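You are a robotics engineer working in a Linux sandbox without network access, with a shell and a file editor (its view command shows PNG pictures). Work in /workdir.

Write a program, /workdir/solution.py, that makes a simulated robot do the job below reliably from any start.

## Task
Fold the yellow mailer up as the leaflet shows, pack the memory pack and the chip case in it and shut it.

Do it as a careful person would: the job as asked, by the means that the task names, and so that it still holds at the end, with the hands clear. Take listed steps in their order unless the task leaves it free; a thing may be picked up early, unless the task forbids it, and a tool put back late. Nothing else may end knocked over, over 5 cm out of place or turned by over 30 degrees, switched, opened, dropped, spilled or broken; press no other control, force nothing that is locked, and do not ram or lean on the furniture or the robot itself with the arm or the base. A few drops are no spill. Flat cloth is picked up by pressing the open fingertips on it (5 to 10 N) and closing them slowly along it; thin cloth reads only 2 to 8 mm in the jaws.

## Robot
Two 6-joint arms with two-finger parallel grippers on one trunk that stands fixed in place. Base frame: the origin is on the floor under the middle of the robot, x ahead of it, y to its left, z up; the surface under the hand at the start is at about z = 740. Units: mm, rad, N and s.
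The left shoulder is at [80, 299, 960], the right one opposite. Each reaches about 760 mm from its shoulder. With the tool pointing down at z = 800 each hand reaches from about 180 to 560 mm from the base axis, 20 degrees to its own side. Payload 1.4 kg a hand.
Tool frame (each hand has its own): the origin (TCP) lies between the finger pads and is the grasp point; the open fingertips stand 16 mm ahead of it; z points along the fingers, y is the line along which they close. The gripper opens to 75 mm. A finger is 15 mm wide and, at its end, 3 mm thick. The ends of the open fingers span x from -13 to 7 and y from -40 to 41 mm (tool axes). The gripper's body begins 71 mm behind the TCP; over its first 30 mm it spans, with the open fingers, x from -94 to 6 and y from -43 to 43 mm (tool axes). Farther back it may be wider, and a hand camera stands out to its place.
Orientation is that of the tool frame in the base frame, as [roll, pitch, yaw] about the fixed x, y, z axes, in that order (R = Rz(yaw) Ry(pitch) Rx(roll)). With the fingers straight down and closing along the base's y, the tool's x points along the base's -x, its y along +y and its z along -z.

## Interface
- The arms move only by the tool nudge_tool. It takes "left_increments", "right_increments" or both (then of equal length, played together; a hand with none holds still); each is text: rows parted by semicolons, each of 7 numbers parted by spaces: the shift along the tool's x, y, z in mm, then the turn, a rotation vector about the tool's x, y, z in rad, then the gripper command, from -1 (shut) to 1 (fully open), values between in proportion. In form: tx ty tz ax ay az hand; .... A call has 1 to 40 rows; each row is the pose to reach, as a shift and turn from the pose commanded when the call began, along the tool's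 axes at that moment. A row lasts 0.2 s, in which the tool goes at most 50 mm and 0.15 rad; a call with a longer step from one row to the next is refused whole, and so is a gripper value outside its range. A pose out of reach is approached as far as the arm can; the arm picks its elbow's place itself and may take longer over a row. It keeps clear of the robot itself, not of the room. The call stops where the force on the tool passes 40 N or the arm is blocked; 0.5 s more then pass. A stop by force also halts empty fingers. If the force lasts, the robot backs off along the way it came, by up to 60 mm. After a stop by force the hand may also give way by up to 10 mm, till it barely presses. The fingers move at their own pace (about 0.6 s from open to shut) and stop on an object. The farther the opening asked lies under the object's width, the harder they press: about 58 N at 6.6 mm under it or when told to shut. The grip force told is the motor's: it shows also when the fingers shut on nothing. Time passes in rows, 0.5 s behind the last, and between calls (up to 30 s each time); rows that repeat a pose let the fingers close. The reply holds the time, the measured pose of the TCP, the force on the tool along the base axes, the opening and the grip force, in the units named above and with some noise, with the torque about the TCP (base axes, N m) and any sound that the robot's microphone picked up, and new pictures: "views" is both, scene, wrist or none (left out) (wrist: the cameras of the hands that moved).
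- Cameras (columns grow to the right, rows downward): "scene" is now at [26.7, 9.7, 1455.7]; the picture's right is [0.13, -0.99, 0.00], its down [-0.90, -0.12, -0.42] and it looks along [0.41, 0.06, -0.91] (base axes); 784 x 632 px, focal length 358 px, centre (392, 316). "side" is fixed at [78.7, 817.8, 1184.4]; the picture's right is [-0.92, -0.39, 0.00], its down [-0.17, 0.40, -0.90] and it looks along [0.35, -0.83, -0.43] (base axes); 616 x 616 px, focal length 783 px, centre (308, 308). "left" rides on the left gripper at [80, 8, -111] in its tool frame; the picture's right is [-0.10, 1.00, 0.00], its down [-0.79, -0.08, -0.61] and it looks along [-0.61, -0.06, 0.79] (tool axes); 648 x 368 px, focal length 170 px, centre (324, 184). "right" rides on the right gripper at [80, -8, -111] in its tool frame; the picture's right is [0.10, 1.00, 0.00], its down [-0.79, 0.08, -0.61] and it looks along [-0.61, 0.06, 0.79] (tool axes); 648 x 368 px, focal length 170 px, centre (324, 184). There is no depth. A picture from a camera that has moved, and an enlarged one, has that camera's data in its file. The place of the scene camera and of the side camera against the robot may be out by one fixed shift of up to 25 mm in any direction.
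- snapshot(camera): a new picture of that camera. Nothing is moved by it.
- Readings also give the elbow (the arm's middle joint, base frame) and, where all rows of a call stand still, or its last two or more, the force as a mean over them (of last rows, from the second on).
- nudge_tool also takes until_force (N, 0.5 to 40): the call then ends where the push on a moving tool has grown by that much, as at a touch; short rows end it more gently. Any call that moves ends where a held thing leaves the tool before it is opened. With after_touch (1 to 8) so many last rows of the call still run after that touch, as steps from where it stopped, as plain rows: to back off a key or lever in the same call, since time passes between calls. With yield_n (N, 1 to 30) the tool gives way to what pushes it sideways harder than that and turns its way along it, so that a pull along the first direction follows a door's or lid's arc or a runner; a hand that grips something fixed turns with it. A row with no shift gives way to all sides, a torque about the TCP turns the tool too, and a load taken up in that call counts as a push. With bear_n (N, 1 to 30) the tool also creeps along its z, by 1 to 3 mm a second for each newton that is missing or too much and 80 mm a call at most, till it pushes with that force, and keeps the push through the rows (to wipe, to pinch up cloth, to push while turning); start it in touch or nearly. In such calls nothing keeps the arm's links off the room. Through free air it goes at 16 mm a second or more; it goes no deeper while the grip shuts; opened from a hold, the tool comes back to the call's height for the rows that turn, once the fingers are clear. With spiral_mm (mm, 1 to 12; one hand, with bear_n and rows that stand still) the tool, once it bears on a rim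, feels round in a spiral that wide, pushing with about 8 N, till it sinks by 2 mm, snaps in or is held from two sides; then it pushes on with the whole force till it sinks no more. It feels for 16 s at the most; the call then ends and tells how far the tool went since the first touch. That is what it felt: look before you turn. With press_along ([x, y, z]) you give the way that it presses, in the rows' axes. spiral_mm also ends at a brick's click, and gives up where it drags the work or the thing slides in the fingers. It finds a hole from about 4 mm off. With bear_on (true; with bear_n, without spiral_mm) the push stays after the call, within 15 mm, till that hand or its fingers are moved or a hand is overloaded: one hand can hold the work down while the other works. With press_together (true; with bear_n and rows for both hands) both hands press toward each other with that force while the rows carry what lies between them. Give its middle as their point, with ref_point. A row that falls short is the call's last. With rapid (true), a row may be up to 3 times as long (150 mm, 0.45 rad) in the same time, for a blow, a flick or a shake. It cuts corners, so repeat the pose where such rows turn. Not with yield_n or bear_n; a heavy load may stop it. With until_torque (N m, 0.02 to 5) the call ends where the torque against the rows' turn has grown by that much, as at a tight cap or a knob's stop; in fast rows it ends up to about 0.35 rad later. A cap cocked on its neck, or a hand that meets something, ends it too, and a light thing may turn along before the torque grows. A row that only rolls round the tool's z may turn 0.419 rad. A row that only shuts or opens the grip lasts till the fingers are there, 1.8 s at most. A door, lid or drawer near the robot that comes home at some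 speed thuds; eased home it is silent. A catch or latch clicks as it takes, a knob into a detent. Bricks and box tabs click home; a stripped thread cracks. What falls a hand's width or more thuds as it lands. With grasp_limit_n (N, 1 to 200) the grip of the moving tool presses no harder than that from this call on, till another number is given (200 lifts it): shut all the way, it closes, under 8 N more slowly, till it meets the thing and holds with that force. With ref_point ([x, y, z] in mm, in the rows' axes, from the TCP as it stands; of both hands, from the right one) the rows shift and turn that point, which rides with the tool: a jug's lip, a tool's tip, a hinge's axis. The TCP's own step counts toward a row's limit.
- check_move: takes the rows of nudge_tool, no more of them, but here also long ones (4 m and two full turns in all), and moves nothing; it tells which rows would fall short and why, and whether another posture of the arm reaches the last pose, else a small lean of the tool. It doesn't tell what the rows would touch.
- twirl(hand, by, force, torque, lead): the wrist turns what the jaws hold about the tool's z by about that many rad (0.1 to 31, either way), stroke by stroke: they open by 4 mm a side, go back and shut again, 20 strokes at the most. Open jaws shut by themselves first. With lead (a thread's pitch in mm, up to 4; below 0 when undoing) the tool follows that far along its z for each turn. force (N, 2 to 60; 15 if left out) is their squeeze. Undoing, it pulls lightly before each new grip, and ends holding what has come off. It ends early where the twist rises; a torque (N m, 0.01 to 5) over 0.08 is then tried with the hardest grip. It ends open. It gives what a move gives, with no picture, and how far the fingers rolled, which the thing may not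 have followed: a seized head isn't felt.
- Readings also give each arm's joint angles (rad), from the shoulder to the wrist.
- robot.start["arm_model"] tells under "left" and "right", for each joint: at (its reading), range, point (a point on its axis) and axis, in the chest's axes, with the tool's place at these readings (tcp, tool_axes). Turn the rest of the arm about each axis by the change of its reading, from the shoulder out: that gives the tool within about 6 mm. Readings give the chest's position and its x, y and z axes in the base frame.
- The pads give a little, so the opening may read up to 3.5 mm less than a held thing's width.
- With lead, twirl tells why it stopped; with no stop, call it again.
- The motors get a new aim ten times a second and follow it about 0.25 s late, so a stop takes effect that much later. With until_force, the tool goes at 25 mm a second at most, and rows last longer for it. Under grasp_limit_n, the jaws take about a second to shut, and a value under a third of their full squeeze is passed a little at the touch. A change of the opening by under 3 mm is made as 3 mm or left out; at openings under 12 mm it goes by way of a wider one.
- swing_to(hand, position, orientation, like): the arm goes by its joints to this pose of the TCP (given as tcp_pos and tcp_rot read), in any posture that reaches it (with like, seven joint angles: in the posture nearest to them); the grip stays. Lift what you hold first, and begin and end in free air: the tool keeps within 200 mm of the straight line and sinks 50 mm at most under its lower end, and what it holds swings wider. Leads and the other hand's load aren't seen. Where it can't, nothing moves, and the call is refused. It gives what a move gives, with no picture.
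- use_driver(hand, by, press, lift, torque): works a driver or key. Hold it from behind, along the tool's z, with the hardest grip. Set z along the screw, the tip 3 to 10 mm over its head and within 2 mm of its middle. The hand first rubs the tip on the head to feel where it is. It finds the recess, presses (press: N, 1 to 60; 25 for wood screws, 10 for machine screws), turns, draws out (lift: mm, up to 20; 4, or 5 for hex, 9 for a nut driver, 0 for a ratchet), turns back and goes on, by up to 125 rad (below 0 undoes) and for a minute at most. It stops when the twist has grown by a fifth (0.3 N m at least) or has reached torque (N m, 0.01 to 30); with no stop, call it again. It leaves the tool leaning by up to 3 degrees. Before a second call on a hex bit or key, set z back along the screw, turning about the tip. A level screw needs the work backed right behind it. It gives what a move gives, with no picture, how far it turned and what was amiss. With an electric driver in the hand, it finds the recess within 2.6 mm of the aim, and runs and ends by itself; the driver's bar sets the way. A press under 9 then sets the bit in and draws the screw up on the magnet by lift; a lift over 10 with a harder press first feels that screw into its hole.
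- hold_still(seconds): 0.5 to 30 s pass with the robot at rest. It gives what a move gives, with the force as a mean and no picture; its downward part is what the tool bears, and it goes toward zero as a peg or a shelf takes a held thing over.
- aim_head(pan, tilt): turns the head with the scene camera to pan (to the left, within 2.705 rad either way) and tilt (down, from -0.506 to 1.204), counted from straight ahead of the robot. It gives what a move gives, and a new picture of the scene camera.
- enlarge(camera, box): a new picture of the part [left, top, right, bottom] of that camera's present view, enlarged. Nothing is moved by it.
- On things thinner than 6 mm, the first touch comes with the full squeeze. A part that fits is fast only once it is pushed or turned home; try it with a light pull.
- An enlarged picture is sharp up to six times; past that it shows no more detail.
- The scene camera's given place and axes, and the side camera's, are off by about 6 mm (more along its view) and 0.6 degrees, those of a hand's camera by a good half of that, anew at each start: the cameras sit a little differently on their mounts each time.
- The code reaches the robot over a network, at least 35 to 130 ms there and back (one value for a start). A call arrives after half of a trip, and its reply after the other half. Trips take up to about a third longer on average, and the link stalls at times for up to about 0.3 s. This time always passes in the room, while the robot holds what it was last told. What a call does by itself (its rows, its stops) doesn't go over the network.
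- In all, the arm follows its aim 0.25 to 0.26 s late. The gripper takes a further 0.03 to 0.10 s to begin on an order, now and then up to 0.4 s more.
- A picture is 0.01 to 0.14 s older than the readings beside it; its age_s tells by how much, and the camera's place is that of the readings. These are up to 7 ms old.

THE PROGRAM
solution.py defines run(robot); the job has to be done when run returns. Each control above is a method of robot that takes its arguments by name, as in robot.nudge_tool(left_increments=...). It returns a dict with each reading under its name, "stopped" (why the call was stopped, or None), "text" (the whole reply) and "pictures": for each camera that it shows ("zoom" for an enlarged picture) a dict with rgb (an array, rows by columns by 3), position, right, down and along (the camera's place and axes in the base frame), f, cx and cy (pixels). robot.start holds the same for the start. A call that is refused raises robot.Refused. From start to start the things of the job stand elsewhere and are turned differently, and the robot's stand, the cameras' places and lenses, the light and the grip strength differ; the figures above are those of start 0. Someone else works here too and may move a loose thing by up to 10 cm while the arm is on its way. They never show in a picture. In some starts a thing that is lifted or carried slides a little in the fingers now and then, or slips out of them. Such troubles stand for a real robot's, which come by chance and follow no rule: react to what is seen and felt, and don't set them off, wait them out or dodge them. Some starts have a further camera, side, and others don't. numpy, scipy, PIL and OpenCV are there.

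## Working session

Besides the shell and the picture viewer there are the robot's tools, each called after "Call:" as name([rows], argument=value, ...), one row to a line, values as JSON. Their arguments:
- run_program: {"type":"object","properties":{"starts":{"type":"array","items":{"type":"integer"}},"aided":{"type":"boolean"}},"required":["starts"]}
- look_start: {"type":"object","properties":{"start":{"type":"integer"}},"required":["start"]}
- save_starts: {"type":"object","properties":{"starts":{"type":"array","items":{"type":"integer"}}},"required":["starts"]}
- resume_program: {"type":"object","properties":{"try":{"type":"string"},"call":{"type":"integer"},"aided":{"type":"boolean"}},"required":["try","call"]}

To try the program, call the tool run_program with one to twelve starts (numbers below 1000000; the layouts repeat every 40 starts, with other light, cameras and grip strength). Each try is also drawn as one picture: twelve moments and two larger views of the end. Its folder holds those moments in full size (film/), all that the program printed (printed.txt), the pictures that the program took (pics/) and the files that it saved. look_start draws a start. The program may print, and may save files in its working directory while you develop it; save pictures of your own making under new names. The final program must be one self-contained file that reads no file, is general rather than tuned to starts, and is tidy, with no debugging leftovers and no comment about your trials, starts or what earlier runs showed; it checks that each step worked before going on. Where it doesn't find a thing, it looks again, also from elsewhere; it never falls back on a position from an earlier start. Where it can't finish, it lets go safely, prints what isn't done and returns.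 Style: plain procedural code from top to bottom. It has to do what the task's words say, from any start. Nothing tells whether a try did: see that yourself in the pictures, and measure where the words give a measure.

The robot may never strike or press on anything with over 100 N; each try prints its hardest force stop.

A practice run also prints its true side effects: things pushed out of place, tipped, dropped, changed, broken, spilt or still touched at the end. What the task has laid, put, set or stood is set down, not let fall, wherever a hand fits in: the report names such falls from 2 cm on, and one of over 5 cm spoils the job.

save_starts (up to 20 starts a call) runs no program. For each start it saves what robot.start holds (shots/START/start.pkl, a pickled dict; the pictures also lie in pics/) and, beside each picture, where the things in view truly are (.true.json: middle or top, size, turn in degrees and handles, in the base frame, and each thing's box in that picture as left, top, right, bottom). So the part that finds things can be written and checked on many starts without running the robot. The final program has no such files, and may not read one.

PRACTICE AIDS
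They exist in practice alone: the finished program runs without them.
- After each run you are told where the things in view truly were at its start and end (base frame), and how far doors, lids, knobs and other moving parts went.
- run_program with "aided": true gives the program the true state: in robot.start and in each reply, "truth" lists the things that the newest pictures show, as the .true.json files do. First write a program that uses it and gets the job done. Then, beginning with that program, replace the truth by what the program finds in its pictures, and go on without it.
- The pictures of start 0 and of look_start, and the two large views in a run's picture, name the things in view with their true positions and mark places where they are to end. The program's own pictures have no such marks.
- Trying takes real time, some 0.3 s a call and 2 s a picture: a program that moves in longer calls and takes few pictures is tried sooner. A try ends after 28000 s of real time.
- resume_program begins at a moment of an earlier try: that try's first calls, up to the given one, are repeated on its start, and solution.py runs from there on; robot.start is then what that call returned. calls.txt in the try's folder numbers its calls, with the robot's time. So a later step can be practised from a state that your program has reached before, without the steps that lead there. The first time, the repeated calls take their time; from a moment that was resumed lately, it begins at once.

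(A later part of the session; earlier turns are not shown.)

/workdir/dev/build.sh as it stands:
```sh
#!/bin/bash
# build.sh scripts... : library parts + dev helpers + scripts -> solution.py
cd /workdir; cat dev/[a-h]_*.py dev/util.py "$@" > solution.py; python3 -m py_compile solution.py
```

```bash
cd /workdir && cat src/c_vision.py src/d_look.py
```

```text
# ---------------------------------------------------------------- pictures

def reported_camera(picture):
    axes = np.c_[picture["right"], picture["down"], picture["along"]]
    return pose(picture["position"], Rotation.from_matrix(axes).as_matrix())


def project(picture, to_camera, points):
    p = carry(to_camera, points)
    return p[..., :2] / np.maximum(p[..., 2:], 1) * picture["f"] + [picture["cx"] - 0.5, picture["cy"] - 0.5]


def sample(image, pixels, outside=np.nan):
    return map_coordinates(image, [pixels[..., 1], pixels[..., 0]], order=1, cval=outside)


def snapshot(camera_name):
    return world["robot"].snapshot(camera=camera_name)["pictures"][camera_name]


def zoom_on(to_camera, points, margin):
    """An enlarged picture of these points from the scene camera."""
    pixels = project(world["scene"], to_camera, points)
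    size = np.array(world["scene"]["rgb"].shape[1::-1])
    low, high = pixels.min(0) - margin, pixels.max(0) + margin
    half = size / 2 * np.clip(np.max((high - low) / size), 1 / 6, 1)
    middle = np.clip((low + high) / 2, half, size - half)
    box = [int(x) for x in np.r_[middle - half, middle + half]]
    return world["robot"].enlarge(camera="scene", box=box)["pictures"]["zoom"]


def yellowness(rgb):
    rgb = rgb.astype(np.float32)
    return np.minimum(rgb[..., 0], 1.2 * rgb[..., 1]) - rgb[..., 2]


# ---------------------------------------------------------------- seeing the flat blank

def search_blank(picture, camera):
    """The flat blank's rough pose: its shape is tried at every place and turn on the table."""
    step, half = 5.0, 60
    xs, ys = np.arange(-150, 1000, step), np.arange(-650, 650, step)
    grid = np.stack(np.broadcast_arrays(xs[:, None], ys, TABLE_Z + CARD), -1)
    rgb = picture["rgb"]
    level = yellowness(rgb) / (rgb.max(2) + 20.0)
    score = np.clip((level - 0.3) * 8, -1, 1) * (rgb.max(2) > 70)
    table = sample(score, project(picture, inverse(camera), grid), 0).astype(np.float32)
    best = (-np.inf, None)
    for yaw in range(0, 360, 4):
        shape = np.zeros((2 * half + 1, 2 * half + 1), np.uint8)
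        for *_, outline in PANELS.values():
            corners = np.array(outline) @ flat_pose(0, 0, yaw)[:2, :2].T / step + half
            cv2.fillPoly(shape, [np.round(corners[:, ::-1]).astype(np.int32)], 1)
        kernel = 2.0 * shape - cv2.dilate(shape, np.ones((9, 9), np.uint8))
        _, value, _, (j, i) = cv2.minMaxLoc(cv2.matchTemplate(table, kernel.astype(np.float32), cv2.TM_CCORR))
        best = max(best, (value, flat_pose(xs[i + half], ys[j + half], yaw)), key=lambda item: item[0])
    return best[1]


def fit_blank(picture, to_camera, reaches=(25, 18, 12, 8, 4, 3, 2)):
    """Refine the flat blank's pose in the camera's frame on its outline; None if it does not fit."""
    yellow = cv2.GaussianBlur(yellowness(picture["rgb"]), (0, 0), 0.7)
    light = picture["rgb"].max(2).astype(np.float32)
    for reach in reaches:
        pixels = project(picture, to_camera, BLANK_POINTS)
        along = project(picture, to_camera, BLANK_POINTS + 0.1 * BLANK_TANGENTS) - pixels
        normals = along[:, ::-1] * [-1, 1] / (np.linalg.norm(along, axis=1)[:, None] + 1e-9)
        offsets = np.arange(-reach - 1, reach + 1.01, 0.5)
        profile = sample(yellow, pixels[:, None] + offsets[:, None] * normals[:, None])
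        good = np.isfinite(profile).all(1)
        drop, offsets = np.nan_to_num(profile[:, :-4] - profile[:, 4:]), offsets[2:-2]
        best = np.argmax(drop * (1 - 0.5 * (offsets / reach) ** 2), 1)
        peak = drop[np.arange(len(drop)), best]
        weight = np.clip(drop - 0.6 * peak[:, None], 0, None) * (np.abs(offsets - offsets[best, None]) < 2.1)
        found = pixels + normals * ((weight * offsets).sum(1) / (weight.sum(1) + 1e-9))[:, None]
        good &= (peak > 20) & (sample(light, found + 6 * normals, 0) > 60)
        if good.sum() < 80:
            return None

        def misfit(x):
            shifted = project(picture, to_camera @ twist(x), BLANK_POINTS[good])
            return np.r_[((shifted - found[good]) * normals[good]).sum(1), x[3:] * 3 * reach]

        fit = least_squares(misfit, np.zeros(6), loss="cauchy", f_scale=reach / 6, x_scale=[1] * 3 + [0.01] * 3)
        to_camera = to_camera @ twist(fit.x)
    return to_camera if np.mean(np.abs(fit.fun) < 0.5) > 0.7 else None


def find_blank():
    """Find the flat blank with the scene camera, and take that camera's true pose from it."""
    for pan, tilt in ((0, 1.1), (0.15, 1.0), (-0.15, 1.0), (0, 0.85)):
        world["scene"] = world["robot"].aim_head(pan=pan, tilt=tilt)["pictures"]["scene"]
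        camera = reported_camera(world["scene"])
        to_camera = inverse(camera) @ search_blank(world["scene"], camera)
        to_camera = fit_blank(zoom_on(to_camera, BLANK_POINTS, 15), to_camera)
        if to_camera is not None:
            seen = camera @ to_camera
            box = flat_pose(*seen[:2, 3], yaw_of(seen))
            world.update(box=box, camera=box @ inverse(to_camera), folds=dict.fromkeys(PANELS, 0))
            return
    raise Trouble("the flat mailer is not to be seen")


# ---------------------------------------------------------------- seeing the folded mailer
# A state of the mailer is its x, y and yaw and its folds. Drawings of many states are compared with the picture.

CREASES = list(PANELS)[1:]
SLABS = {name: np.array([(u, v, z) for z in (-CARD / 2, CARD / 2) for u, v in panel[3]]) for name, panel in PANELS.items()}
FOLD_LIMITS = dict(front=(0, 100), back=(0, 93), lid=(-14, 94), tuck=(-10, 125), ear=(-24, 114), wing=(-8, 118),
                   outer=(0, 90), top=(0, 93), inner=(0, 120))
STATE_LIMITS = np.array([(-np.inf, np.inf)] * 3 + [FOLD_LIMITS[name.split()[-1]] for name in CREASES]).T
LID_SHAPES = [(lid, tuck) for lid in range(-6, 91, 6) for tuck in (0, 42, 88)]
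FLAP_SHAPES = ([(outer, top, inner) for outer in range(0, 91, 10) for top, inner in ((0, 0), (12, 0), (25, 25), (42, 58))]
               + [(90, 91, 88), (90, 79, 100), (80, 62, 110), (70, 55, 85)])
LID_PRINT = np.array([[(u, v, -CARD / 2) for u, v in both_halves(line)]
                      for line in ([(60, 144.5), (60, 152.5)], [(45, 173), (45, 178.5)])])
CROSS = cv2.getStructuringElement(cv2.MORPH_CROSS, (3, 3))


def unpack(state):
    return flat_pose(*state[:3]), dict(zip(CREASES, state[3:]), floor=0)


def draw_mailer(picture, state):
    """A picture of the mailer in which each panel's rim has an odd number and its face an even one."""
    box, folds = unpack(state)
    to_camera, layers = inverse(world["camera"]) @ box, []
    for k, (name, T) in enumerate(panel_poses(folds).items()):
        T = to_camera @ T
        middle = carry(T, SLABS[name].mean(0))
        pixels = project(picture, T, SLABS[name])
        depth = np.linalg.norm(middle) - 15 * name.endswith("inner")
        inside = int(T[:3, 2] @ middle < 0)
        layers += [(depth, 2 * k + 1, pixels), (depth, 2 * k + 2, pixels.reshape(2, -1, 2)[inside])]
        if name == "lid" and not inside:
            layers += [(depth, 2 * k + 1, line) for line in project(picture, T, LID_PRINT)]
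    for name, T in world["packed"].items():
        corners = carry(T, item_corners(name))
        layers.append((np.linalg.norm(carry(to_camera, 12 * UP)), 0, project(picture, to_camera, corners)))
    numbers = np.zeros(picture["card"].shape, np.uint8)
    for _, number, pixels in sorted(layers, key=lambda layer: -layer[0]):
        cv2.fillConvexPoly(numbers, cv2.convexHull((16 * pixels).astype(np.int32)), number, shift=4)
    return numbers


def card_and_edges(picture, shrink):
    """A smaller copy of a picture that tells how much each pixel looks like card, and like an edge on card."""
    rgb = cv2.GaussianBlur(picture["rgb"].astype(np.float32), (0, 0), 0.7)
    level = yellowness(rgb) / (rgb.max(2) + 10)
    table, card = np.percentile(level, [30, 96])
    level = np.clip((level - table) / max(0.2, 0.93 * card - table), 0, 1)
    slope = np.hypot(*np.gradient(np.log(rgb.sum(2) + 30)))
    edges = np.tanh(np.maximum(slope - 3 * np.median(slope), 0) / 0.06) * np.clip(4 * level - 0.6, 0, 1)
    # Only the strip of table between the robot's base plate and the leaflet's yellow pictures counts.
    strip = [(x, y, TABLE_Z) for y, x in both_halves([(700, 205), (700, FAR_LIMIT + 35)])]
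    strip = project(picture, inverse(world["camera"]), strip).astype(np.int32)
    near = cv2.fillConvexPoly(np.zeros(level.shape), strip, 1)
    size = (rgb.shape[1] // shrink, rgb.shape[0] // shrink)
    images = dict(card=np.maximum(level, 1 - near), face=near * (2 * level - 1), rim=near * (level - 0.25),
                  edges=near * (edges - 0.05))
    return {**{key: cv2.resize(image, size, interpolation=cv2.INTER_AREA) for key, image in images.items()},
            **{key: picture[key] / shrink for key in ("f", "cx", "cy")}}


def likeness(picture, state, belief):
    """How well a state of the mailer fits a picture and what is believed of it (a state, and how firmly)."""
    numbers = draw_mailer(picture, state)
    rims = (numbers & 1) > 0
    borders = cv2.morphologyEx(numbers, cv2.MORPH_GRADIENT, CROSS) > 0
    mm = 750 / picture["f"]
    area = picture["face"][(numbers > 0) & ~rims].sum() + picture["rim"][rims].sum()
    surprise = belief[1] @ np.log1p(np.abs(state - belief[0]) / 5)
    return area * mm ** 2 + 1.5 * mm * picture["edges"][borders].sum() - surprise


def small_changes():
    """Changes of a state that each move the card by about a millimetre; the first five move the whole of it."""
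    one = dict(zip(["x", "y", "yaw"] + CREASES, np.eye(3 + len(CREASES))))
    changes = [one["x"], one["y"], 0.4 * one["yaw"], 0.4 * one["back"], one["x"] + 0.35 * one["back"] - one["front"]]
    for name in CREASES:
        changes.append(one[name] * (0.6 if name.endswith(("lid", "outer")) else 1.2))
        if PANELS[name][0] in CREASES and not name.endswith(("ear", "wing")):
            changes.append(one[PANELS[name][0]] - one[name])
    return changes


def refine(picture, state, belief, sizes, changes):
    best = likeness(picture, state, belief)
    for size in sizes:
        for change in changes:
            for step in (size * change, -size * change):
                while (value := likeness(picture, trial := np.clip(state + step, *STATE_LIMITS), belief)) > best:
                    state, best = trial, value
    return state


def scan_folds(picture, state, belief):
    """Try each fold in turn through all of its range."""
    for k, name in enumerate(CREASES, 3):
        kind = name.split()[-1]
        if kind not in ("top", "inner"):
            shapes = dict(lid=LID_SHAPES, outer=FLAP_SHAPES).get(kind, np.arange(*STATE_LIMITS[:, k], 6)[:, None])
            trials = [state] + [np.r_[state[:k], shape, state[k + len(shape):]] for shape in shapes]
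            state = max(trials, key=lambda trial: likeness(picture, trial, belief))
    return state


def fit_mailer(picture, belief):
    """The state of the mailer that a picture shows, and the share of its drawing that lies on card."""
    coarse, medium, fine = (card_and_edges(picture, shrink) for shrink in (4, 2, 1))
    changes, found = small_changes(), []
    for state in (belief[0], refine(coarse, belief[0], belief, (32, 16, 8, 4), changes[:3])):
        for _ in range(2):
            state = refine(coarse, scan_folds(coarse, state, belief), belief, (8, 4, 2), changes)
        found.append(state)
    state = max(found, key=lambda state: likeness(coarse, state, belief))
    state = refine(medium, scan_folds(medium, state, belief), belief, (2, 1, 1), changes)
    state = refine(fine, state, belief, (1, 0.5, 0.25), changes[:6])
    return state, np.mean(fine["card"][draw_mailer(fine, state) > 0] > 0.5)


def look(*handled):
    """See where the mailer is and how it is folded; the creases that were just handled may have changed freely."""
    firmness = [0, 0, 0] + [20 if name in handled else 200 for name in CREASES]
    for margin in (14, 14, 70, 30):
        box = world["box"]
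        state = np.r_[box[:2, 3], yaw_of(box), [world["folds"][name] for name in CREASES]]
        corners = [carry(T, SLABS[name]) for name, T in panel_poses(world["folds"]).items()]
        room = [(u, v, z) for u in (-140, 140) for v, z in ((-125, 0), (80, 215))]
        picture = zoom_on(inverse(world["camera"]) @ box, np.vstack(corners + [room]), margin)
        state, on_card = fit_mailer(picture, (state, np.array(firmness)))
        if on_card > 0.8:
            world["box"], world["folds"] = unpack(state)
            if close(box, world["box"], 25, 10):
                return
    raise Trouble("the mailer is not to be made out")


# ---------------------------------------------------------------- seeing the items
# An item's frame has its origin under its middle and x along its length.

def item_corners(name):
    length, width, height = ITEMS[name]["size"]
    return np.array([(x * length / 2, y * width / 2, z) for z in (0, height) for x, y in both_halves([(1, -1), (1, 1)])])


def match_item(name, picture, camera, middle, reach, step, yaws):
    """The place near middle where an item's colour stands out most from its label and from what is around it."""
    length, width, height = ITEMS[name]["size"]
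    half, count = int((length / 2 + 16) / step), int(reach / step)
    offsets = step * np.arange(-count - half, count + half + 1)
    x, y = np.meshgrid(offsets, offsets)
    colour = cv2.GaussianBlur(np.log(picture["rgb"] + 15.0) @ ITEMS[name]["tint"], (0, 0), 0.6)
    pixels = project(picture, inverse(camera), np.dstack([x, y, 0 * x + height]) + middle)
    view = sample(colour, pixels, np.median(colour)).astype(np.float32)
    x, y = (axis[count:-count, count:-count] for axis in (x, y))
    found = []
    for yaw in np.radians(yaws):
        along, across = np.abs(x * np.cos(yaw) + y * np.sin(yaw)), np.abs(y * np.cos(yaw) - x * np.sin(yaw))
        label, top, wider = (np.clip(np.minimum(a - along, b - across) / step + 0.5, 0, 1) for a, b in (
            (0.35 * length, 6.7), (length / 2, width / 2), (length / 2 + 9, width / 2 + 9)))
        body, squares, label, around = (
            cv2.matchTemplate(image, np.float32(part / part.sum()), cv2.TM_CCORR)
            for image, part in ((view, top - label), (view ** 2, top - label), (view, label), (view, wider - top)))
        unevenness = np.sqrt(np.maximum(squares - body ** 2, 0))
        _, value, _, spot = cv2.minMaxLoc(np.minimum(body - label, 3 * (body - around)) - unevenness)
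        found.append((value, twist([*(middle + [*(step * (np.array(spot) - count)), 0]), 0, 0, yaw])))
    return max(found, key=lambda item: item[0])


def see_item(name, picture, camera, middle, reach):
    """An item's frame if it lies within reach of middle, and at that height; else None."""
    _, rough = match_item(name, picture, camera, middle, reach, 3, np.arange(0, 180, 7.5))
    contrast, T = match_item(name, picture, camera, rough[:3, 3], 8, 0.7, yaw_of(rough) + np.arange(-8, 8.1))
    return T if contrast > ITEMS[name]["contrast"] else None


def see_item_from(hand, name, reach):
    below = np.r_[tip(hand)[:2, 3], TABLE_Z]
    return see_item(name, snapshot(hand), tip(hand) @ arms[hand]["mount"], below, reach)


def find_item(name):
    """Look for an item on both sides of the table, first with the scene camera and then with the hands' cameras."""
    hands = (ITEMS[name]["hand"], OTHER[ITEMS[name]["hand"]])
    for hand in hands:
        middle = np.array([430, -280 * SIDE[hand], TABLE_Z])
        picture = zoom_on(inverse(world["camera"]), middle + [(-230, -290, 0), (-230, 290, 0), (250, 0, 0)], 0)
        if (where := see_item(name, picture, world["camera"], middle, 300)) is not None:
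            return where
    for hand in hands:
        swing({hand: stance(hand, [330, 0, 170], leaning(10, -60, -90), jaws=OPEN, frame=WORK)})
        wait(0.5)
        where = see_item_from(hand, name, 230)
        rest(hand)
        if where is not None:
            return where
    raise Trouble("the %s is not to be seen" % name)


def is_packed(name):
    """Whether an item is seen to lie in the mailer, where it is then drawn."""
    place = carry(world["box"], ITEMS[name]["place"])
    picture = zoom_on(inverse(world["camera"]) @ world["box"], [(-110, -70, 0), (110, 70, 60)], 0)
    where = see_item(name, picture, world["camera"], place, 45)
    if where is not None:
        world["packed"][name] = inverse(world["box"]) @ where
    return where is not None
```

```bash
cd /workdir && cat t/hook.py t/lg.py t/tr.py t/build.sh t/watch.py; ls runs | tail -8; ls runs/093_start6 | head -50
```

```text
# ================= dev only =================
import pickle,sys,os,time,traceback
np.set_printoptions(precision=1,suppress=True,linewidth=220)
TN={'front':'front wall','back':'back wall','lid':'lid','tuck':'tuck flap'}
for _h in HANDS: TN.update({_h+' front ear':_h+' front ear',_h+' back ear':_h+' back ear',_h+' wing':_h+' lid wing',_h+' outer':_h+' outer wall',_h+' top':_h+' wall top',_h+' inner':_h+' inner wall'})
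CFG=dict(peek=False,resume=None,script=None)
class Spy:
    def __init__(s,r,n=0): s.r=r;s.n=n;s.start=r.start;s.Refused=r.Refused;s.last=None;s.truth={};s.clock=0;s.log=open('log.txt','w')
    def __getattr__(s,k):
        f=getattr(s.r,k)
        def g(**kw):
            o=f(**kw);s.n+=1;s.last=o;s.clock=o.get('clock',s.clock)
            for t in o.get('truth',[]): s.truth[t['name'].replace('yellow mailer','').strip()]=t
            if 'pictures' in o and o['pictures'] and 'truth' in o: world.setdefault('true folds',dict.fromkeys(PANELS,0)).update({n:s.truth[t]['now'] for n,t in TN.items() if t in s.truth and any(x['name'].endswith('mailer '+t) for x in o['truth'])})
            if k in('nudge_tool','hold_still'):
                s.move=o
                ex=[l[:150] for l in o['text'].split('\n') if not l.startswith(('clock','left_','right_','left joints','right joints','chest','head'))]
                if ex: print('   call',s.n,[f.name for f in traceback.extract_stack()[-9:-2] if f.name not in('send','play','move','go','run','attempt','<lambda>','w')][-2:],ex)
            return o
        return g
def ab(n): return ''.join(w[0] for w in n.split()) if ' ' in n else n[:2]
def fstr(f): return ' '.join('%s=%.0f'%(ab(n),v) for n,v in f.items() if abs(v)>1.5)
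def true_box(T):
    P={'front wall':(0,-51.5),'back wall':(0,51.5),'left outer wall':(-90.8,0),'right outer wall':(90.8,0)}
    a=[P[n] for n in P if n in T]+[(0,0)];b=[T[n]['pivot'][:2] for n in P if n in T]+[T['']['centre'][:2]];y=T['']['yaw']
    for h in HANDS:
        if h+' inner wall' in T and abs(T[h+' outer wall']['now'] if h+' outer wall' in T else T[h+' inner wall']['pivot'][2]-741)<3: a.append((156.5*SIDE[h],0));b.append(T[h+' inner wall']['pivot'][:2])
    f=least_squares(lambda x:np.r_[(carry(flat_pose(*x),np.c_[a,np.zeros(len(a))])[:,:2]-b).ravel(),(x[2]-y)*1.],[*b[-1],y])
    return flat_pose(*f.x)
_print=print
def print(*a,**k):
    if 'robot' in world: _print(*a,file=world['robot'].log,flush=True)
    if str(a[0]).startswith(('While','Not done','The mailer','calls')): _print(*a)
_rest=rest
def rest(*hands):
    if CFG['peek'] and world['robot'].n>100 and len(world.get('true camera',[])): snapshot('scene')
    _rest(*hands)
def t2w(): return world['camera']@inverse(world['true camera'])
def flatten(T,h=CARD/2): return flat_pose(*T[:2,3],yaw_of(T),h)
def true_state():
    T=world['robot'].truth;f=world['true folds']
    for h in HANDS:
        t=T.get(h+' wall top')
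        if t and h+' outer wall' not in T: f[h+' outer']=float(np.degrees(np.arctan2(t['pivot'][2]-741.4,SIDE[h]*carry(inverse(true_box(T)),t['pivot'])[0]-90.8)))
    return flatten(t2w()@true_box(T)),dict(f),T['']['tilt'] if '' in T else 0
def true_item(name):
    t=world['robot'].truth.get(name)
    if t is None: return None
    return t2w()@twist([*t['centre'][:2],t['centre'][2]-ITEMS[name]['size'][2]/2,0,0,np.radians(t['yaw'])])
def record(kind,pic,**k):
    R=world['robot'];pickle.dump(dict(kind=kind,pic={a:b for a,b in pic.items() if a!='rgb'},png=cv2.imencode('.png',pic['rgb'])[1],doing=world.get('doing'),truth=dict(R.truth),t2w=t2w() if 'true camera' in world else None,camera=world['camera'],**k),open('rec_%03d.pkl'%R.n,'wb'))
def save():
    R=world['robot'];w={k:v for k,v in world.items() if k not in('robot','last zoom','last snap')}
    pickle.dump((arms,w,R.n),open('ck_%03d.pkl'%R.n,'wb'))
def load(robot,path):
    a,w,n=pickle.load(open('/workdir/runs/'+path,'rb'));arms.update(a);world['packed']={};world.update(w);world['robot']=Spy(robot,n)
_find_blank=find_blank
def find_blank():
    _find_blank();R=world['robot']
    if R.truth: world['true camera']=true_box(R.truth)@inverse(world['box'])@world['camera']
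    print('blank',world['box'][:2,3],'%.0f'%yaw_of(world['box']),'t2w',t2w()[:2,3] if R.truth else '')
_zoom_on=zoom_on
def zoom_on(*a):
    world['robot'].truth={};world['last zoom']=_zoom_on(*a);return world['last zoom']
_snapshot=snapshot
def snapshot(c):
    world['robot'].truth={};world['last snap']=_snapshot(c);return world['last snap']
def model_corners(folds): return np.vstack([carry(M,np.c_[PANELS[n][3],np.zeros(len(PANELS[n][3]))]) for n,M in panel_poses(folds).items()])
def ZOOM(p=(0,0,50),s=150):
    z=zoom_on(inverse(world['camera'])@world['box'],np.array(p)+s*np.vstack([np.eye(3),-np.eye(3)]),0)
    if world['robot'].truth:
        B,f,t=true_state();print('   Z%d'%world['robot'].n,(inverse(world['box'])@B)[:2,3],'%.1f'%yaw_of(inverse(world['box'])@B),'tilt',t,fstr({n:v for n,v in f.items() if abs(v-world['folds'][n])>2}))
_look=look
def look(*h):
    R=world['robot'];prev=world['box'],dict(world['folds'])
    try: _look(*h)
    except Trouble: record('lost',world['last zoom'],prev=prev,handled=h,packed=world['packed']);raise
    B,f=world['box'],world['folds'];tb=tf=None;ex=''
    if '' in R.truth and 'true camera' in world:
        tb,tf,tilt=true_state();d=inverse(tb)@B;seen=[n for n in TN if TN[n] in R.truth]
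        ex=' ERR '+('%.0f,%.0f,%.1f '%(*d[:2,3],yaw_of(d)) if not close(tb,B,2.6,1) else '')+' '.join('%s:%.0f'%(ab(n),tf[n]) for n in seen if abs(tf[n]-f[n])>(4 if n in('front','back','lid') else 20 if n.endswith(('top','inner')) else 10))+(' TILT%d'%tilt if tilt else '')
    record('look',world['last zoom'],prev=prev,box=tb,folds=tf,handled=h,packed=dict(world['packed']),seen=(B,dict(f)));save()
    d=inverse(prev[0])@B
    print('L%d %ds [%s]'%(R.n,R.clock,world.get('doing')),B[:2,3],'%.1f'%yaw_of(B),'moved',d[:2,3],'%.1f'%yaw_of(d),fstr(f),ex if len(ex)>5 else '',flush=True)
_see_item=see_item;_match_item=match_item
def match_item(*a):
    o=_match_item(*a);world['contrast']=o[0];return o
def see_item(name,p,cam,middle,reach):
    T=_see_item(name,p,cam,middle,reach);W=true_item(name) if 'true camera' in world else None
    record('item',p,name=name,hand=reach not in(300,45),cam=cam,where=W,box=world['box'],middle=middle,reach=reach,seen=T)
    print('  item' if reach!=45 or T is None else '  packed',name,reach,'c%.2f'%world['contrast'],*([] if T is None else [(T if reach!=45 else inverse(world['box'])@T)[:2,3],'%.0f'%yaw_of(T)]),*([] if T is None or W is None else ['err',(T-W)[:2,3]]))
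    return T
_check_hold=check_hold
def check_hold(name):
    h=ITEMS[name]['hand']
    if 'truth' in world['robot'].start:
        p=snapshot(h);T=true_item(name);record('hold',p,name=name,hand=h,cam=tip(h)@arms[h]['mount'],tip=tip(h),mount=arms[h]['mount'],where=T,gap=arms[h]['gap'])
        print('  hold',name,arms[h]['gap'],None if T is None else (inverse(tip(h))@T)[:3,3],'tilt',world['robot'].truth.get(name,{}).get('tilt'))
    _check_hold(name)
def report(*hs):
    for h in hs:
        a=arms[h];B=inverse(world['box']);m=world['robot'].move
        print('   ',h,'goal',(B@tip_at(a,a['goal']))[:3,3],'is',(B@tip(h))[:3,3],'F',B[:3,:3]@m[h+'_contact_force'],'gap',a['gap'])
_run=run;_set_up_arms=set_up_arms
def run(robot):
    if CFG['resume']:
        load(robot,CFG['resume']);CFG['script']()
    else: _run(Spy(robot))
    print('calls',world['robot'].n,'clock',world['robot'].clock,'clicks',world['clicks'])
_play=play
def play(paths,repeats=1,**o):
    _play(paths,repeats,**o)
    if CFG.get('trace'):
        fr=[f for f in traceback.extract_stack() if f.name not in('play','move','go','follow','swing','grip','pin','approach','leave','rest','settle','w','_go')][-1]
        print('T%d %s:%d'%(world['robot'].n,fr.name,fr.lineno));report(*paths)
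        if CFG['trace'] is True or fr.name in CFG['trace']:
            ZOOM(*CFG.get('zoom',((0,0,50),150)))
            if CFG.get('side') and 'side' in world['robot'].start['pictures']: world['robot'].enlarge(camera='side',box=CFG['side'])
_go=go
def go(hand,way,speed=120):
    if CFG.get('split') and traceback.extract_stack()[-2].name in CFG['split']:
        for w in way: _go(hand,[w],speed)
    else: _go(hand,way,speed)
# compact logs: lg.py RUN [from-pattern]; shows only changed folds
import sys,re,glob
pat=sys.argv[2] if len(sys.argv)>2 else None
for d in sorted(glob.glob('/workdir/runs/%s*'%sys.argv[1]),key=lambda d:int(d.split('start')[-1])):
    if not glob.glob(d+'/log.txt'): continue
    print('==',d.split('/')[-1]);on=pat is None;last={}
    for l in open(d+'/log.txt').read().split('\n'):
        on=on or bool(re.search(pat,l))
        m=re.match(r'(L\d+) \d+s \[(.*?)\] (.*?) moved (\[.*?\] \S+)\s*(tilt \d+)?(.*)',l)
        if m:
            f=dict(x.split('=') for x in m[6].split() if '=' in x);ch=' '.join('%s=%s'%(k,f.get(k,0)) for k in {**last,**f} if abs(float(f.get(k,0))-float(last.get(k,0)))>1.5);last={**last,**{k:f.get(k,0) for k in {**last,**f} if abs(float(f.get(k,0))-float(last.get(k,0)))>1.5}}
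            w=m[2].split();l='%s %s: %s %s %s %s'%(m[1],' '.join(w[:1]+w[-3:]).replace('the ',''),re.sub(r'\.\d?','',m[3]),m[5] or '',ch,' '.join(x for x in m[6].split() if '=' not in x))
        elif 'held thing left' in l and 'click' not in l or l.startswith(('  item','calls')) or not l: continue
        elif 'click' in l: l='   click '+re.findall(r"'(\w+)'\]",l)[0]
        if on: print(re.sub(r' +',' ',l).replace('[ ','[')[:170])
# compact view of a traced log
import sys,re,glob
d=sorted(glob.glob('/workdir/runs/*_start*'))[-1] if len(sys.argv)<2 else sys.argv[1]
t=open(d+'/log.txt').read()
t=re.sub(r'\n\s+(left|right) goal',lambda m:' '+m[1][0]+' g',t);t=re.sub(r'\n\s+Z\d+',' |',t);t=t.replace(' tilt 0','');t=re.sub(r' +',' ',t).replace('[ ','[').replace(' ]',']')
print(d);print('\n'.join(l[:230] for l in t.split('\n')))
#!/bin/bash
# build.sh [extra files]: src parts (+ dev hook etc.) -> solution.py
cd /workdir; cat src/[a-z]_*.py "$@" > solution.py; python3 -m py_compile solution.py
exec(open('/workdir/t/dry.py').read().split("if __name__")[0])
layout(3);rest(*HANDS);world['box']=WORK
def state(**k):
    for n,v in k.items():
        n=n.replace('_',' ')
        for m in([n] if n in PANELS else [h+' '+n for h in HANDS]): world['folds'][m]=v
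def watch(names):
    global play
    def play(paths,repeats=1,**o):
        f=[x for x in inspect.stack() if x.function not in('play','move','pin','swing','grip','go','follow','rest','approach','leave','pin_flap','l')][0]
        near={};w=[999,9,999]
        for i in range(max(len(p) for p in paths.values())):
            for h,p in paths.items():
                a=arms[h];q,push,jw=p[min(i,len(p)-1)];T,J=joint_chain(a,q+a['offsets'])
                a.update(goal=q,q=q,push=push,jaws=jw,gap=max(jw,2.5),command=q+J.T@np.r_[push[:3],push[3:]+np.cross(T[:3,:3]@TIP[:3,3],push[:3])]/STIFFNESS)
                a['Sc']=spheres(h,a['command'],jw);a['S']=spheres(h,q,jw);c=a['command']
                w[1]=min(w[1],*(c-a['range'][:,0]),*(a['range'][:,1]-c));w[2]=min(w[2],base_clear(a['Sc']))
                for k,d in box_clear(a['S'],world['folds']).items():
                    if any(n in k for n in names) and d<14: near[k]=int(min(near.get(k,99),d))
            w[0]=min(w[0],clr(arms['left']['Sc'],arms['right']['Sc']),clr(arms['left']['S'],arms['right']['S'])+8)
        print('%s:%d'%(f.function,f.lineno),''.join(h[0] for h in paths),'clr %d lim %.2f base %d'%tuple(w),near)
exec(sys.argv[1])
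091_start3
092_start3
093_start10
093_start12
093_start13
093_start15
093_start6
093_start9
calls.txt
ck_021.pkl
ck_033.pkl
ck_042.pkl
ck_073.pkl
ck_087.pkl
ck_107.pkl
ck_129.pkl
ck_151.pkl
ck_173.pkl
ck_187.pkl
ck_194.pkl
ck_218.pkl
ck_228.pkl
ck_251.pkl
ck_261.pkl
ck_293.pkl
ck_323.pkl
ck_344.pkl
ck_364.pkl
ck_385.pkl
film
film.png
log.txt
pics
printed.txt
rec_021.pkl
rec_022.pkl
rec_023.pkl
rec_033.pkl
rec_042.pkl
rec_073.pkl
rec_087.pkl
rec_107.pkl
rec_129.pkl
rec_151.pkl
rec_173.pkl
rec_187.pkl
rec_194.pkl
rec_218.pkl
rec_228.pkl
rec_251.pkl
rec_261.pkl
rec_262.pkl
rec_265.pkl
rec_274.pkl
rec_278.pkl
rec_293.pkl
rec_294.pkl
rec_295.pkl
```

```bash
cd /workdir && python3 t/lg.py 093
```

```text
== 093_start6
blank [488.9 31.3] -85 t2w [14.9 -14.6]
L21 find calibrate arms: [489 31] -85 
L33 slide to middle: [394 20] -51 fr=2 
L42 slide to middle: [384 1] -47 
L73 slide to middle: [384 2] -47 
L87 slide to middle: [384 2] -47 
L107 lift back wall: [376 -3 ] -90 fr=49 ba=38 
L129 raise back wall: [383 -3] -88 fr=82 ba=83 li=9 tu=-6 lfe=-5 lbe=-16 rfe=-7 rbe=-13 
L151 fold right ears: [383 -3] -88 fr=70 ba=69 li=6 rfe=89 rbe=92 
L173 fold left ears: [383 -3] -88 fr=72 ba=67 lfe=92 lbe=94 
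L187 set back wall upright: [383 -3 ] -88 fr=83 ba=84 tu=0 rw=3 
L194 lift side flaps: [383 -2 ] -88 lo=3 lt=14 ro=3 rt=17 
L218 roll left side wall: [384 -2 ] -88 li=99 lo=90 lt=81 ro=0 
 click press_wall
L228 latch left side wall: [384 -1] -88 fr=87 ba=86 li=97 
 click roll_wall
L251 roll right side wall: [385 -1] -88 ba=88 ro=90 rt=87 ri=93 
L261 latch right side wall: [385 -2] -88 
 hold memory pack 35.3 [-2. -2.5 5.8] tilt 0
 hold memory pack 35.3 [-4.2 -1.6 4. ] tilt 17
L293 pack memory pack: [383 -2 ] -88 
 packed memory pack 45 c0.25 [3.7 7.6] 92 err [-0.1 0.4]
 hold chip case 47.2 [-5.4 1.6 10.3] tilt 0
 hold chip case 47.2 [-9.9 -2.3 9.3] tilt 0
L323 pack chip case: [383 -2] -88 
 packed chip case 45 c0.37 [-1.3 10.4] 2 err [5.6 0.3]
L344 fold right wing: [377 8] -89 fr=89 tu=-4 rw=22 
L364 fold right wing: [382 1] -89 tu=-8 
L385 fold right wing: [382 -0] -89 lw=-2 
Not done: could not fold the right wing, nor what comes after it: it did not work in 3 tries.
== 093_start9
 call 1 ['rest', 'swing'] ['the right forearm leant on something, up to 24 N']
blank [380.6 100.5] -20 t2w [10.8 -22.5]
 call 4 ['sight_from', 'swing'] ['the right forearm leant on something, up to 20 N', 'stops so far: 1', 'stopped in row 3 (right hand): the arm was blocked; the commanded
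Not done: could not find the mailer and calibrate the arms, nor what comes after it: the arms were stopped (stopped in row 3 (right hand): the arm was blocked; the comman
 call 5 ['withdraw'] ['stops so far: 1']
 call 6 ['withdraw'] ['stops so far: 1']
 call 7 ['rest', 'swing'] ['the right forearm leant on something, up to 26 N', 'stops so far: 1']
 call 8 ['rest', 'swing'] ['the right forearm leant on something, up to 23 N', 'stops so far: 1']
== 093_start10
blank [449.6 114.9] -104 t2w [-10.5 -21.6]
L21 find calibrate arms: [450 114] -104 
 hold chip case 47.4 [-2.5 0.1 8.2] tilt 1
 hold chip case 47.4 [-6.4 1.9 6.3] tilt 1
L48 put chip case aside: [462 132] -104 
L59 slide to middle: [381 76] -85 
L69 slide to middle: [362 22] -56 
L78 slide to middle: [373 11] -52 
L87 slide to middle: [375 8] -51 fr=2 
L96 slide to middle: [376 8] -51 fr=0 
L105 slide to middle: [377 7] -51 
L114 slide to middle: [377 7] -51 
L123 slide to middle: [377 6] -50 fr=2 
L132 slide to middle: [378 6] -50 
L163 slide to middle: [378 6] -50 
L177 slide to middle: [378 6] -50 
L197 lift back wall: [377 -2] -90 fr=49 ba=38 
L219 raise back wall: [380 -3 ] -89 fr=83 ba=86 li=5 tu=-4 lfe=-11 lbe=-4 rfe=-8 rbe=-12 
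L241 fold right ears: [380 -2] -89 fr=74 ba=71 li=2 rfe=88 rbe=91 
L263 fold left ears: [380 -2] -89 fr=72 lfe=92 lbe=94 
L277 set back wall upright: [380 -2] -89 fr=83 ba=87 tu=0 
L284 lift side flaps: [379 -2] -89 li=15 tu=-2 lo=2 lt=4 rt=17 
 click roll_wall
L307 roll left side wall: [380 -2] -89 fr=87 li=89 tu=-4 lo=90 lt=83 
L315 latch left side wall: [380 -2] -89 rw=2 
L339 roll right side wall: [379 -2 ] -89 rt=32 ro=55 ri=70 
While trying to roll the right side wall: the wall has sprung open.
L344 roll right side wall: [379 -2] -89 rt=35 
While trying to roll the right side wall: the wall has sprung open.
L349 roll right side wall: [379 -2] -89 
Not done: could not roll the right side wall, nor what comes after it: it did not work in 3 tries.
== 093_start12
blank [392.3 15. ] -60 t2w [-14.6 3.5]
L21 find calibrate arms: [393 15 ] -59 
 hold memory pack 35.3 [-6.2 -0.9 5.3] tilt 0
 hold memory pack 35.3 [-6. 0.5 3.9] tilt 1
L47 put memory pack aside: [407 0] -59 
L59 slide to middle: [390 4] -49 fr=2 
L90 slide to middle: [390 4] -49 
L104 slide to middle: [390 4] -49 
L124 lift back wall: [378 1] -90 fr=49 ba=38 
L146 raise back wall: [379 1 ] -90 fr=84 ba=88 lfe=-11 lbe=-17 lw=-2 rfe=-11 rbe=-16 
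L168 fold right ears: [378 0] -89 fr=75 ba=72 rfe=88 rbe=92 
L190 fold left ears: [379 1] -89 lfe=91 lbe=94 
L204 set back wall upright: [378 1] -89 fr=84 ba=86 lw=3 li=4 tu=2 
L211 lift side flaps: [378 0] -89 tu=0 lt=14 ro=4 rt=14 
 click roll_wall
L235 roll left side wall: [379 0] -89 fr=87 ba=88 li=87 lt=93 lo=90 
L245 latch left side wall: [378 0] -89 
L269 roll right side wall: [379 0] -89 ro=90 rt=93 ri=86 
 click press_wall
L279 latch right side wall: [379 -1 ] -89 
 hold memory pack 35.3 [-3.5 -2.3 5.7] tilt 1
 hold memory pack 35.3 [-6.1 -1.8 4.2] tilt 16
L310 pack memory pack: [378 -1] -89 
 packed memory pack 45 c0.26 [6. 11.4] 91 err [-0.1 -0.1]
 hold chip case 47.2 [-7.3 3. 10.5] tilt 0
 hold chip case 47.2 [-5.4 -2.4 10.4] tilt 1
L343 pack chip case: [378 -1 ] -89 
 packed chip case 45 c0.55 [0. 9.] 2 err [4.5 0.2]
L367 fold right wing: [378 2] -89 fr=89 ba=91 rw=23 
L390 fold right wing: [381 0] -90 ba=89 rw=90 
L413 fold left wing: [383 0] -89 lw=92 
While trying to fold the tuck flap: the right hand cannot reach [426. -89. 970.].
L420 fold tuck flap: [383 0] -90 
While trying to fold the tuck flap: the right hand cannot reach [426. -90. 970.].
L427 fold tuck flap: [383 0] -90 
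While trying to fold the tuck flap: the right hand cannot reach [426. -90. 970.].
L434 fold tuck flap: [383 0] -90 
Not done: could not fold the tuck flap, nor what comes after it: it did not work in 3 tries.
== 093_start13
blank [428.9 -140.8] -94 t2w [-4.1 -16. ]
L21 find calibrate arms: [429 -140] -94 
 hold memory pack 35.3 [-7.1 -1.2 5.4] tilt 0
 hold memory pack 35.3 [-10.1 -1.9 5.8] tilt 1
L44 put memory pack aside: [434 -128] -94 
L56 slide to middle: [382 -44] -67 
L66 slide to middle: [388 -8] -50 fr=2 
L97 slide to middle: [388 -8] -50 fr=0 
L111 slide to middle: [388 -8] -50 
L131 lift back wall: [376 0] -89 fr=49 ba=38 
L153 raise back wall: [381 0 ] -88 fr=83 ba=88 lfe=-8 lbe=-13 rfe=-7 rbe=-16 
L175 fold right ears: [381 0 ] -88 fr=72 ba=71 rfe=91 rbe=90 
L197 fold left ears: [381 0] -88 lfe=91 lbe=94 
L211 set back wall upright: [381 0] -88 fr=83 ba=88 tu=2 
L218 lift side flaps: [381 0] -88 tu=0 lt=18 rt=16 
 click roll_wall
L242 roll left side wall: [382 0] -88 fr=87 tu=2 lt=81 lo=90 li=98 
L252 latch left side wall: [382 0] -88 
L276 roll right side wall: [381 0] -87 tu=0 rt=93 ro=90 ri=87 
 click press_wall
L286 latch right side wall: [381 -0] -87 tu=2 
 hold memory pack 35.3 [-2.8 -1.6 5.2] tilt 0
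 hold memory pack 35.3 [-4.8 -1.5 3.6] tilt 15
L318 pack memory pack: [378 0] -87 ba=90 tu=0 
 packed memory pack 45 c0.26 [4.6 6.1] 92 err [-0.4 -0.4]
 hold chip case 47.5 [-2.1 5.2 9.3] tilt 0
 hold chip case 47.5 [-6.1 -2. 10.2] tilt 1
L347 pack chip case: [378 0] -87 
 packed chip case 45 c0.63 [-1.4 6.1] 3 err [2.5 -0.7]
L371 fold right wing: [377 4 ] -89 fr=89 tu=-4 lw=-3 rw=17 
L392 fold right wing: [377 -1] -89 rw=29 
L415 fold right wing: [381 -1 ] -89 tu=0 
Not done: could not fold the right wing, nor what comes after it: it did not work in 3 tries.
== 093_start15
blank [304.9 -36.9] -108 t2w [1.2 16.7]
L21 find calibrate arms: [305 -36] -108 
 hold memory pack 35.1 [-7.9 -0.1 2.4] tilt 0
 hold memory pack 35.1 [-7.9 -2.3 3.6] tilt 1
L45 put memory pack aside: [305 -53] -108 
L57 slide to middle: [356 -26] -77 
L67 slide to middle: [382 -0] -51 
L76 slide to middle: [385 3] -47 
L107 slide to middle: [385 3] -47 
L121 slide to middle: [385 3] -47 
L141 lift back wall: [378 -2] -89 fr=49 ba=39 
L163 raise back wall: [383 -2] -87 fr=82 ba=87 li=2 lfe=-7 lbe=-13 rfe=-6 rbe=-14 
L185 fold right ears: [383 -2] -87 fr=72 ba=71 rfe=89 rbe=91 
L207 fold left ears: [383 -2] -87 lfe=92 lbe=94 
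L221 set back wall upright: [383 -2] -87 fr=83 ba=87 tu=-2 
L228 lift side flaps: [384 -2] -87 lt=17 ri=17 
 click roll_wall
L252 roll left side wall: [385 -2] -87 fr=87 li=88 tu=0 lt=92 lo=89 
L262 latch left side wall: [385 -2] -87 
 click roll_wall
L286 roll right side wall: [386 -2] -87 ba=90 ri=86 ro=90 rt=93 
L296 latch right side wall: [385 -3] -88 
 hold memory pack 35.4 [-5.5 -2.3 6.2] tilt 0
 hold memory pack 35.4 [-4.4 0.1 4.7] tilt 16
L328 pack memory pack: [384 -4 ] -87 
 packed memory pack 45 c0.24 [2.4 9. ] 90 err [-0.8 0.1]
 hold chip case 47.3 [-6.4 2.8 9.5] tilt 1
 hold chip case 47.3 [-8.7 -2.6 9.2] tilt 0
L360 pack chip case: [384 -4 ] -87 
 packed chip case 45 c0.58 [2.3 5.9] 2 err [1.3 0.1]
L384 fold right wing: [377 6 ] -90 tu=-2 rw=20 
L407 fold right wing: [381 1] -89 tu=0 rw=27 
L430 fold right wing: [380 0] -89 
Not done: could not fold the right wing, nor what comes after it: it did not work in 3 tries.
```

```bash
cd /workdir && cat runs/093_start9/log.txt | cut -c1-600; cat runs/093_start9/calls.txt | cut -c1-200; ls runs/093_start9/film shots/9/pics
```

```text
   call 1 ['rest', 'swing'] ['the right forearm leant on something, up to 24 N']
blank [380.6 100.5] -20 t2w [ 10.8 -22.5]
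   call 4 ['sight_from', 'swing'] ['the right forearm leant on something, up to 20 N', 'stops so far: 1', 'stopped in row 3 (right hand): the arm was blocked; the commanded pose is now the measured one']
Not done: could not find the mailer and calibrate the arms, nor what comes after it: the arms were stopped (stopped in row 3 (right hand): the arm was blocked; the commanded pose is now the measured one).
   call 5 ['withdraw'] ['stops so far: 1']
   call 6 ['withdraw'] ['stops so far: 1']
   call 7 ['rest', 'swing'] ['the right forearm leant on something, up to 26 N', 'stops so far: 1']
   call 8 ['rest', 'swing'] ['the right forearm leant on something, up to 23 N', 'stops so far: 1']
calls 8 clock 12.0 clicks 0
1 4.7 s nudge_tool
2 5.9 s aim_head
3 6.2 s enlarge
4 7.5 s nudge_tool
5 8.5 s nudge_tool
6 9.4 s nudge_tool
7 10.8 s nudge_tool
8 12.0 s nudge_tool
runs/093_start9/film:
00_0s.png
01_0s.png
02_6s.png
03_6s.png
04_6s.png
05_6s.png
06_12s.png
07_12s.png
08_12s.png
09_12s.png
10_12s.png
11_12s.png

shots/9/pics:
000_left.json
000_left.png
000_left.true.json
000_right.json
000_right.png
000_right.true.json
000_scene.json
000_scene.png
000_scene.true.json
000_side.json
000_side.png
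000_side.true.json
```

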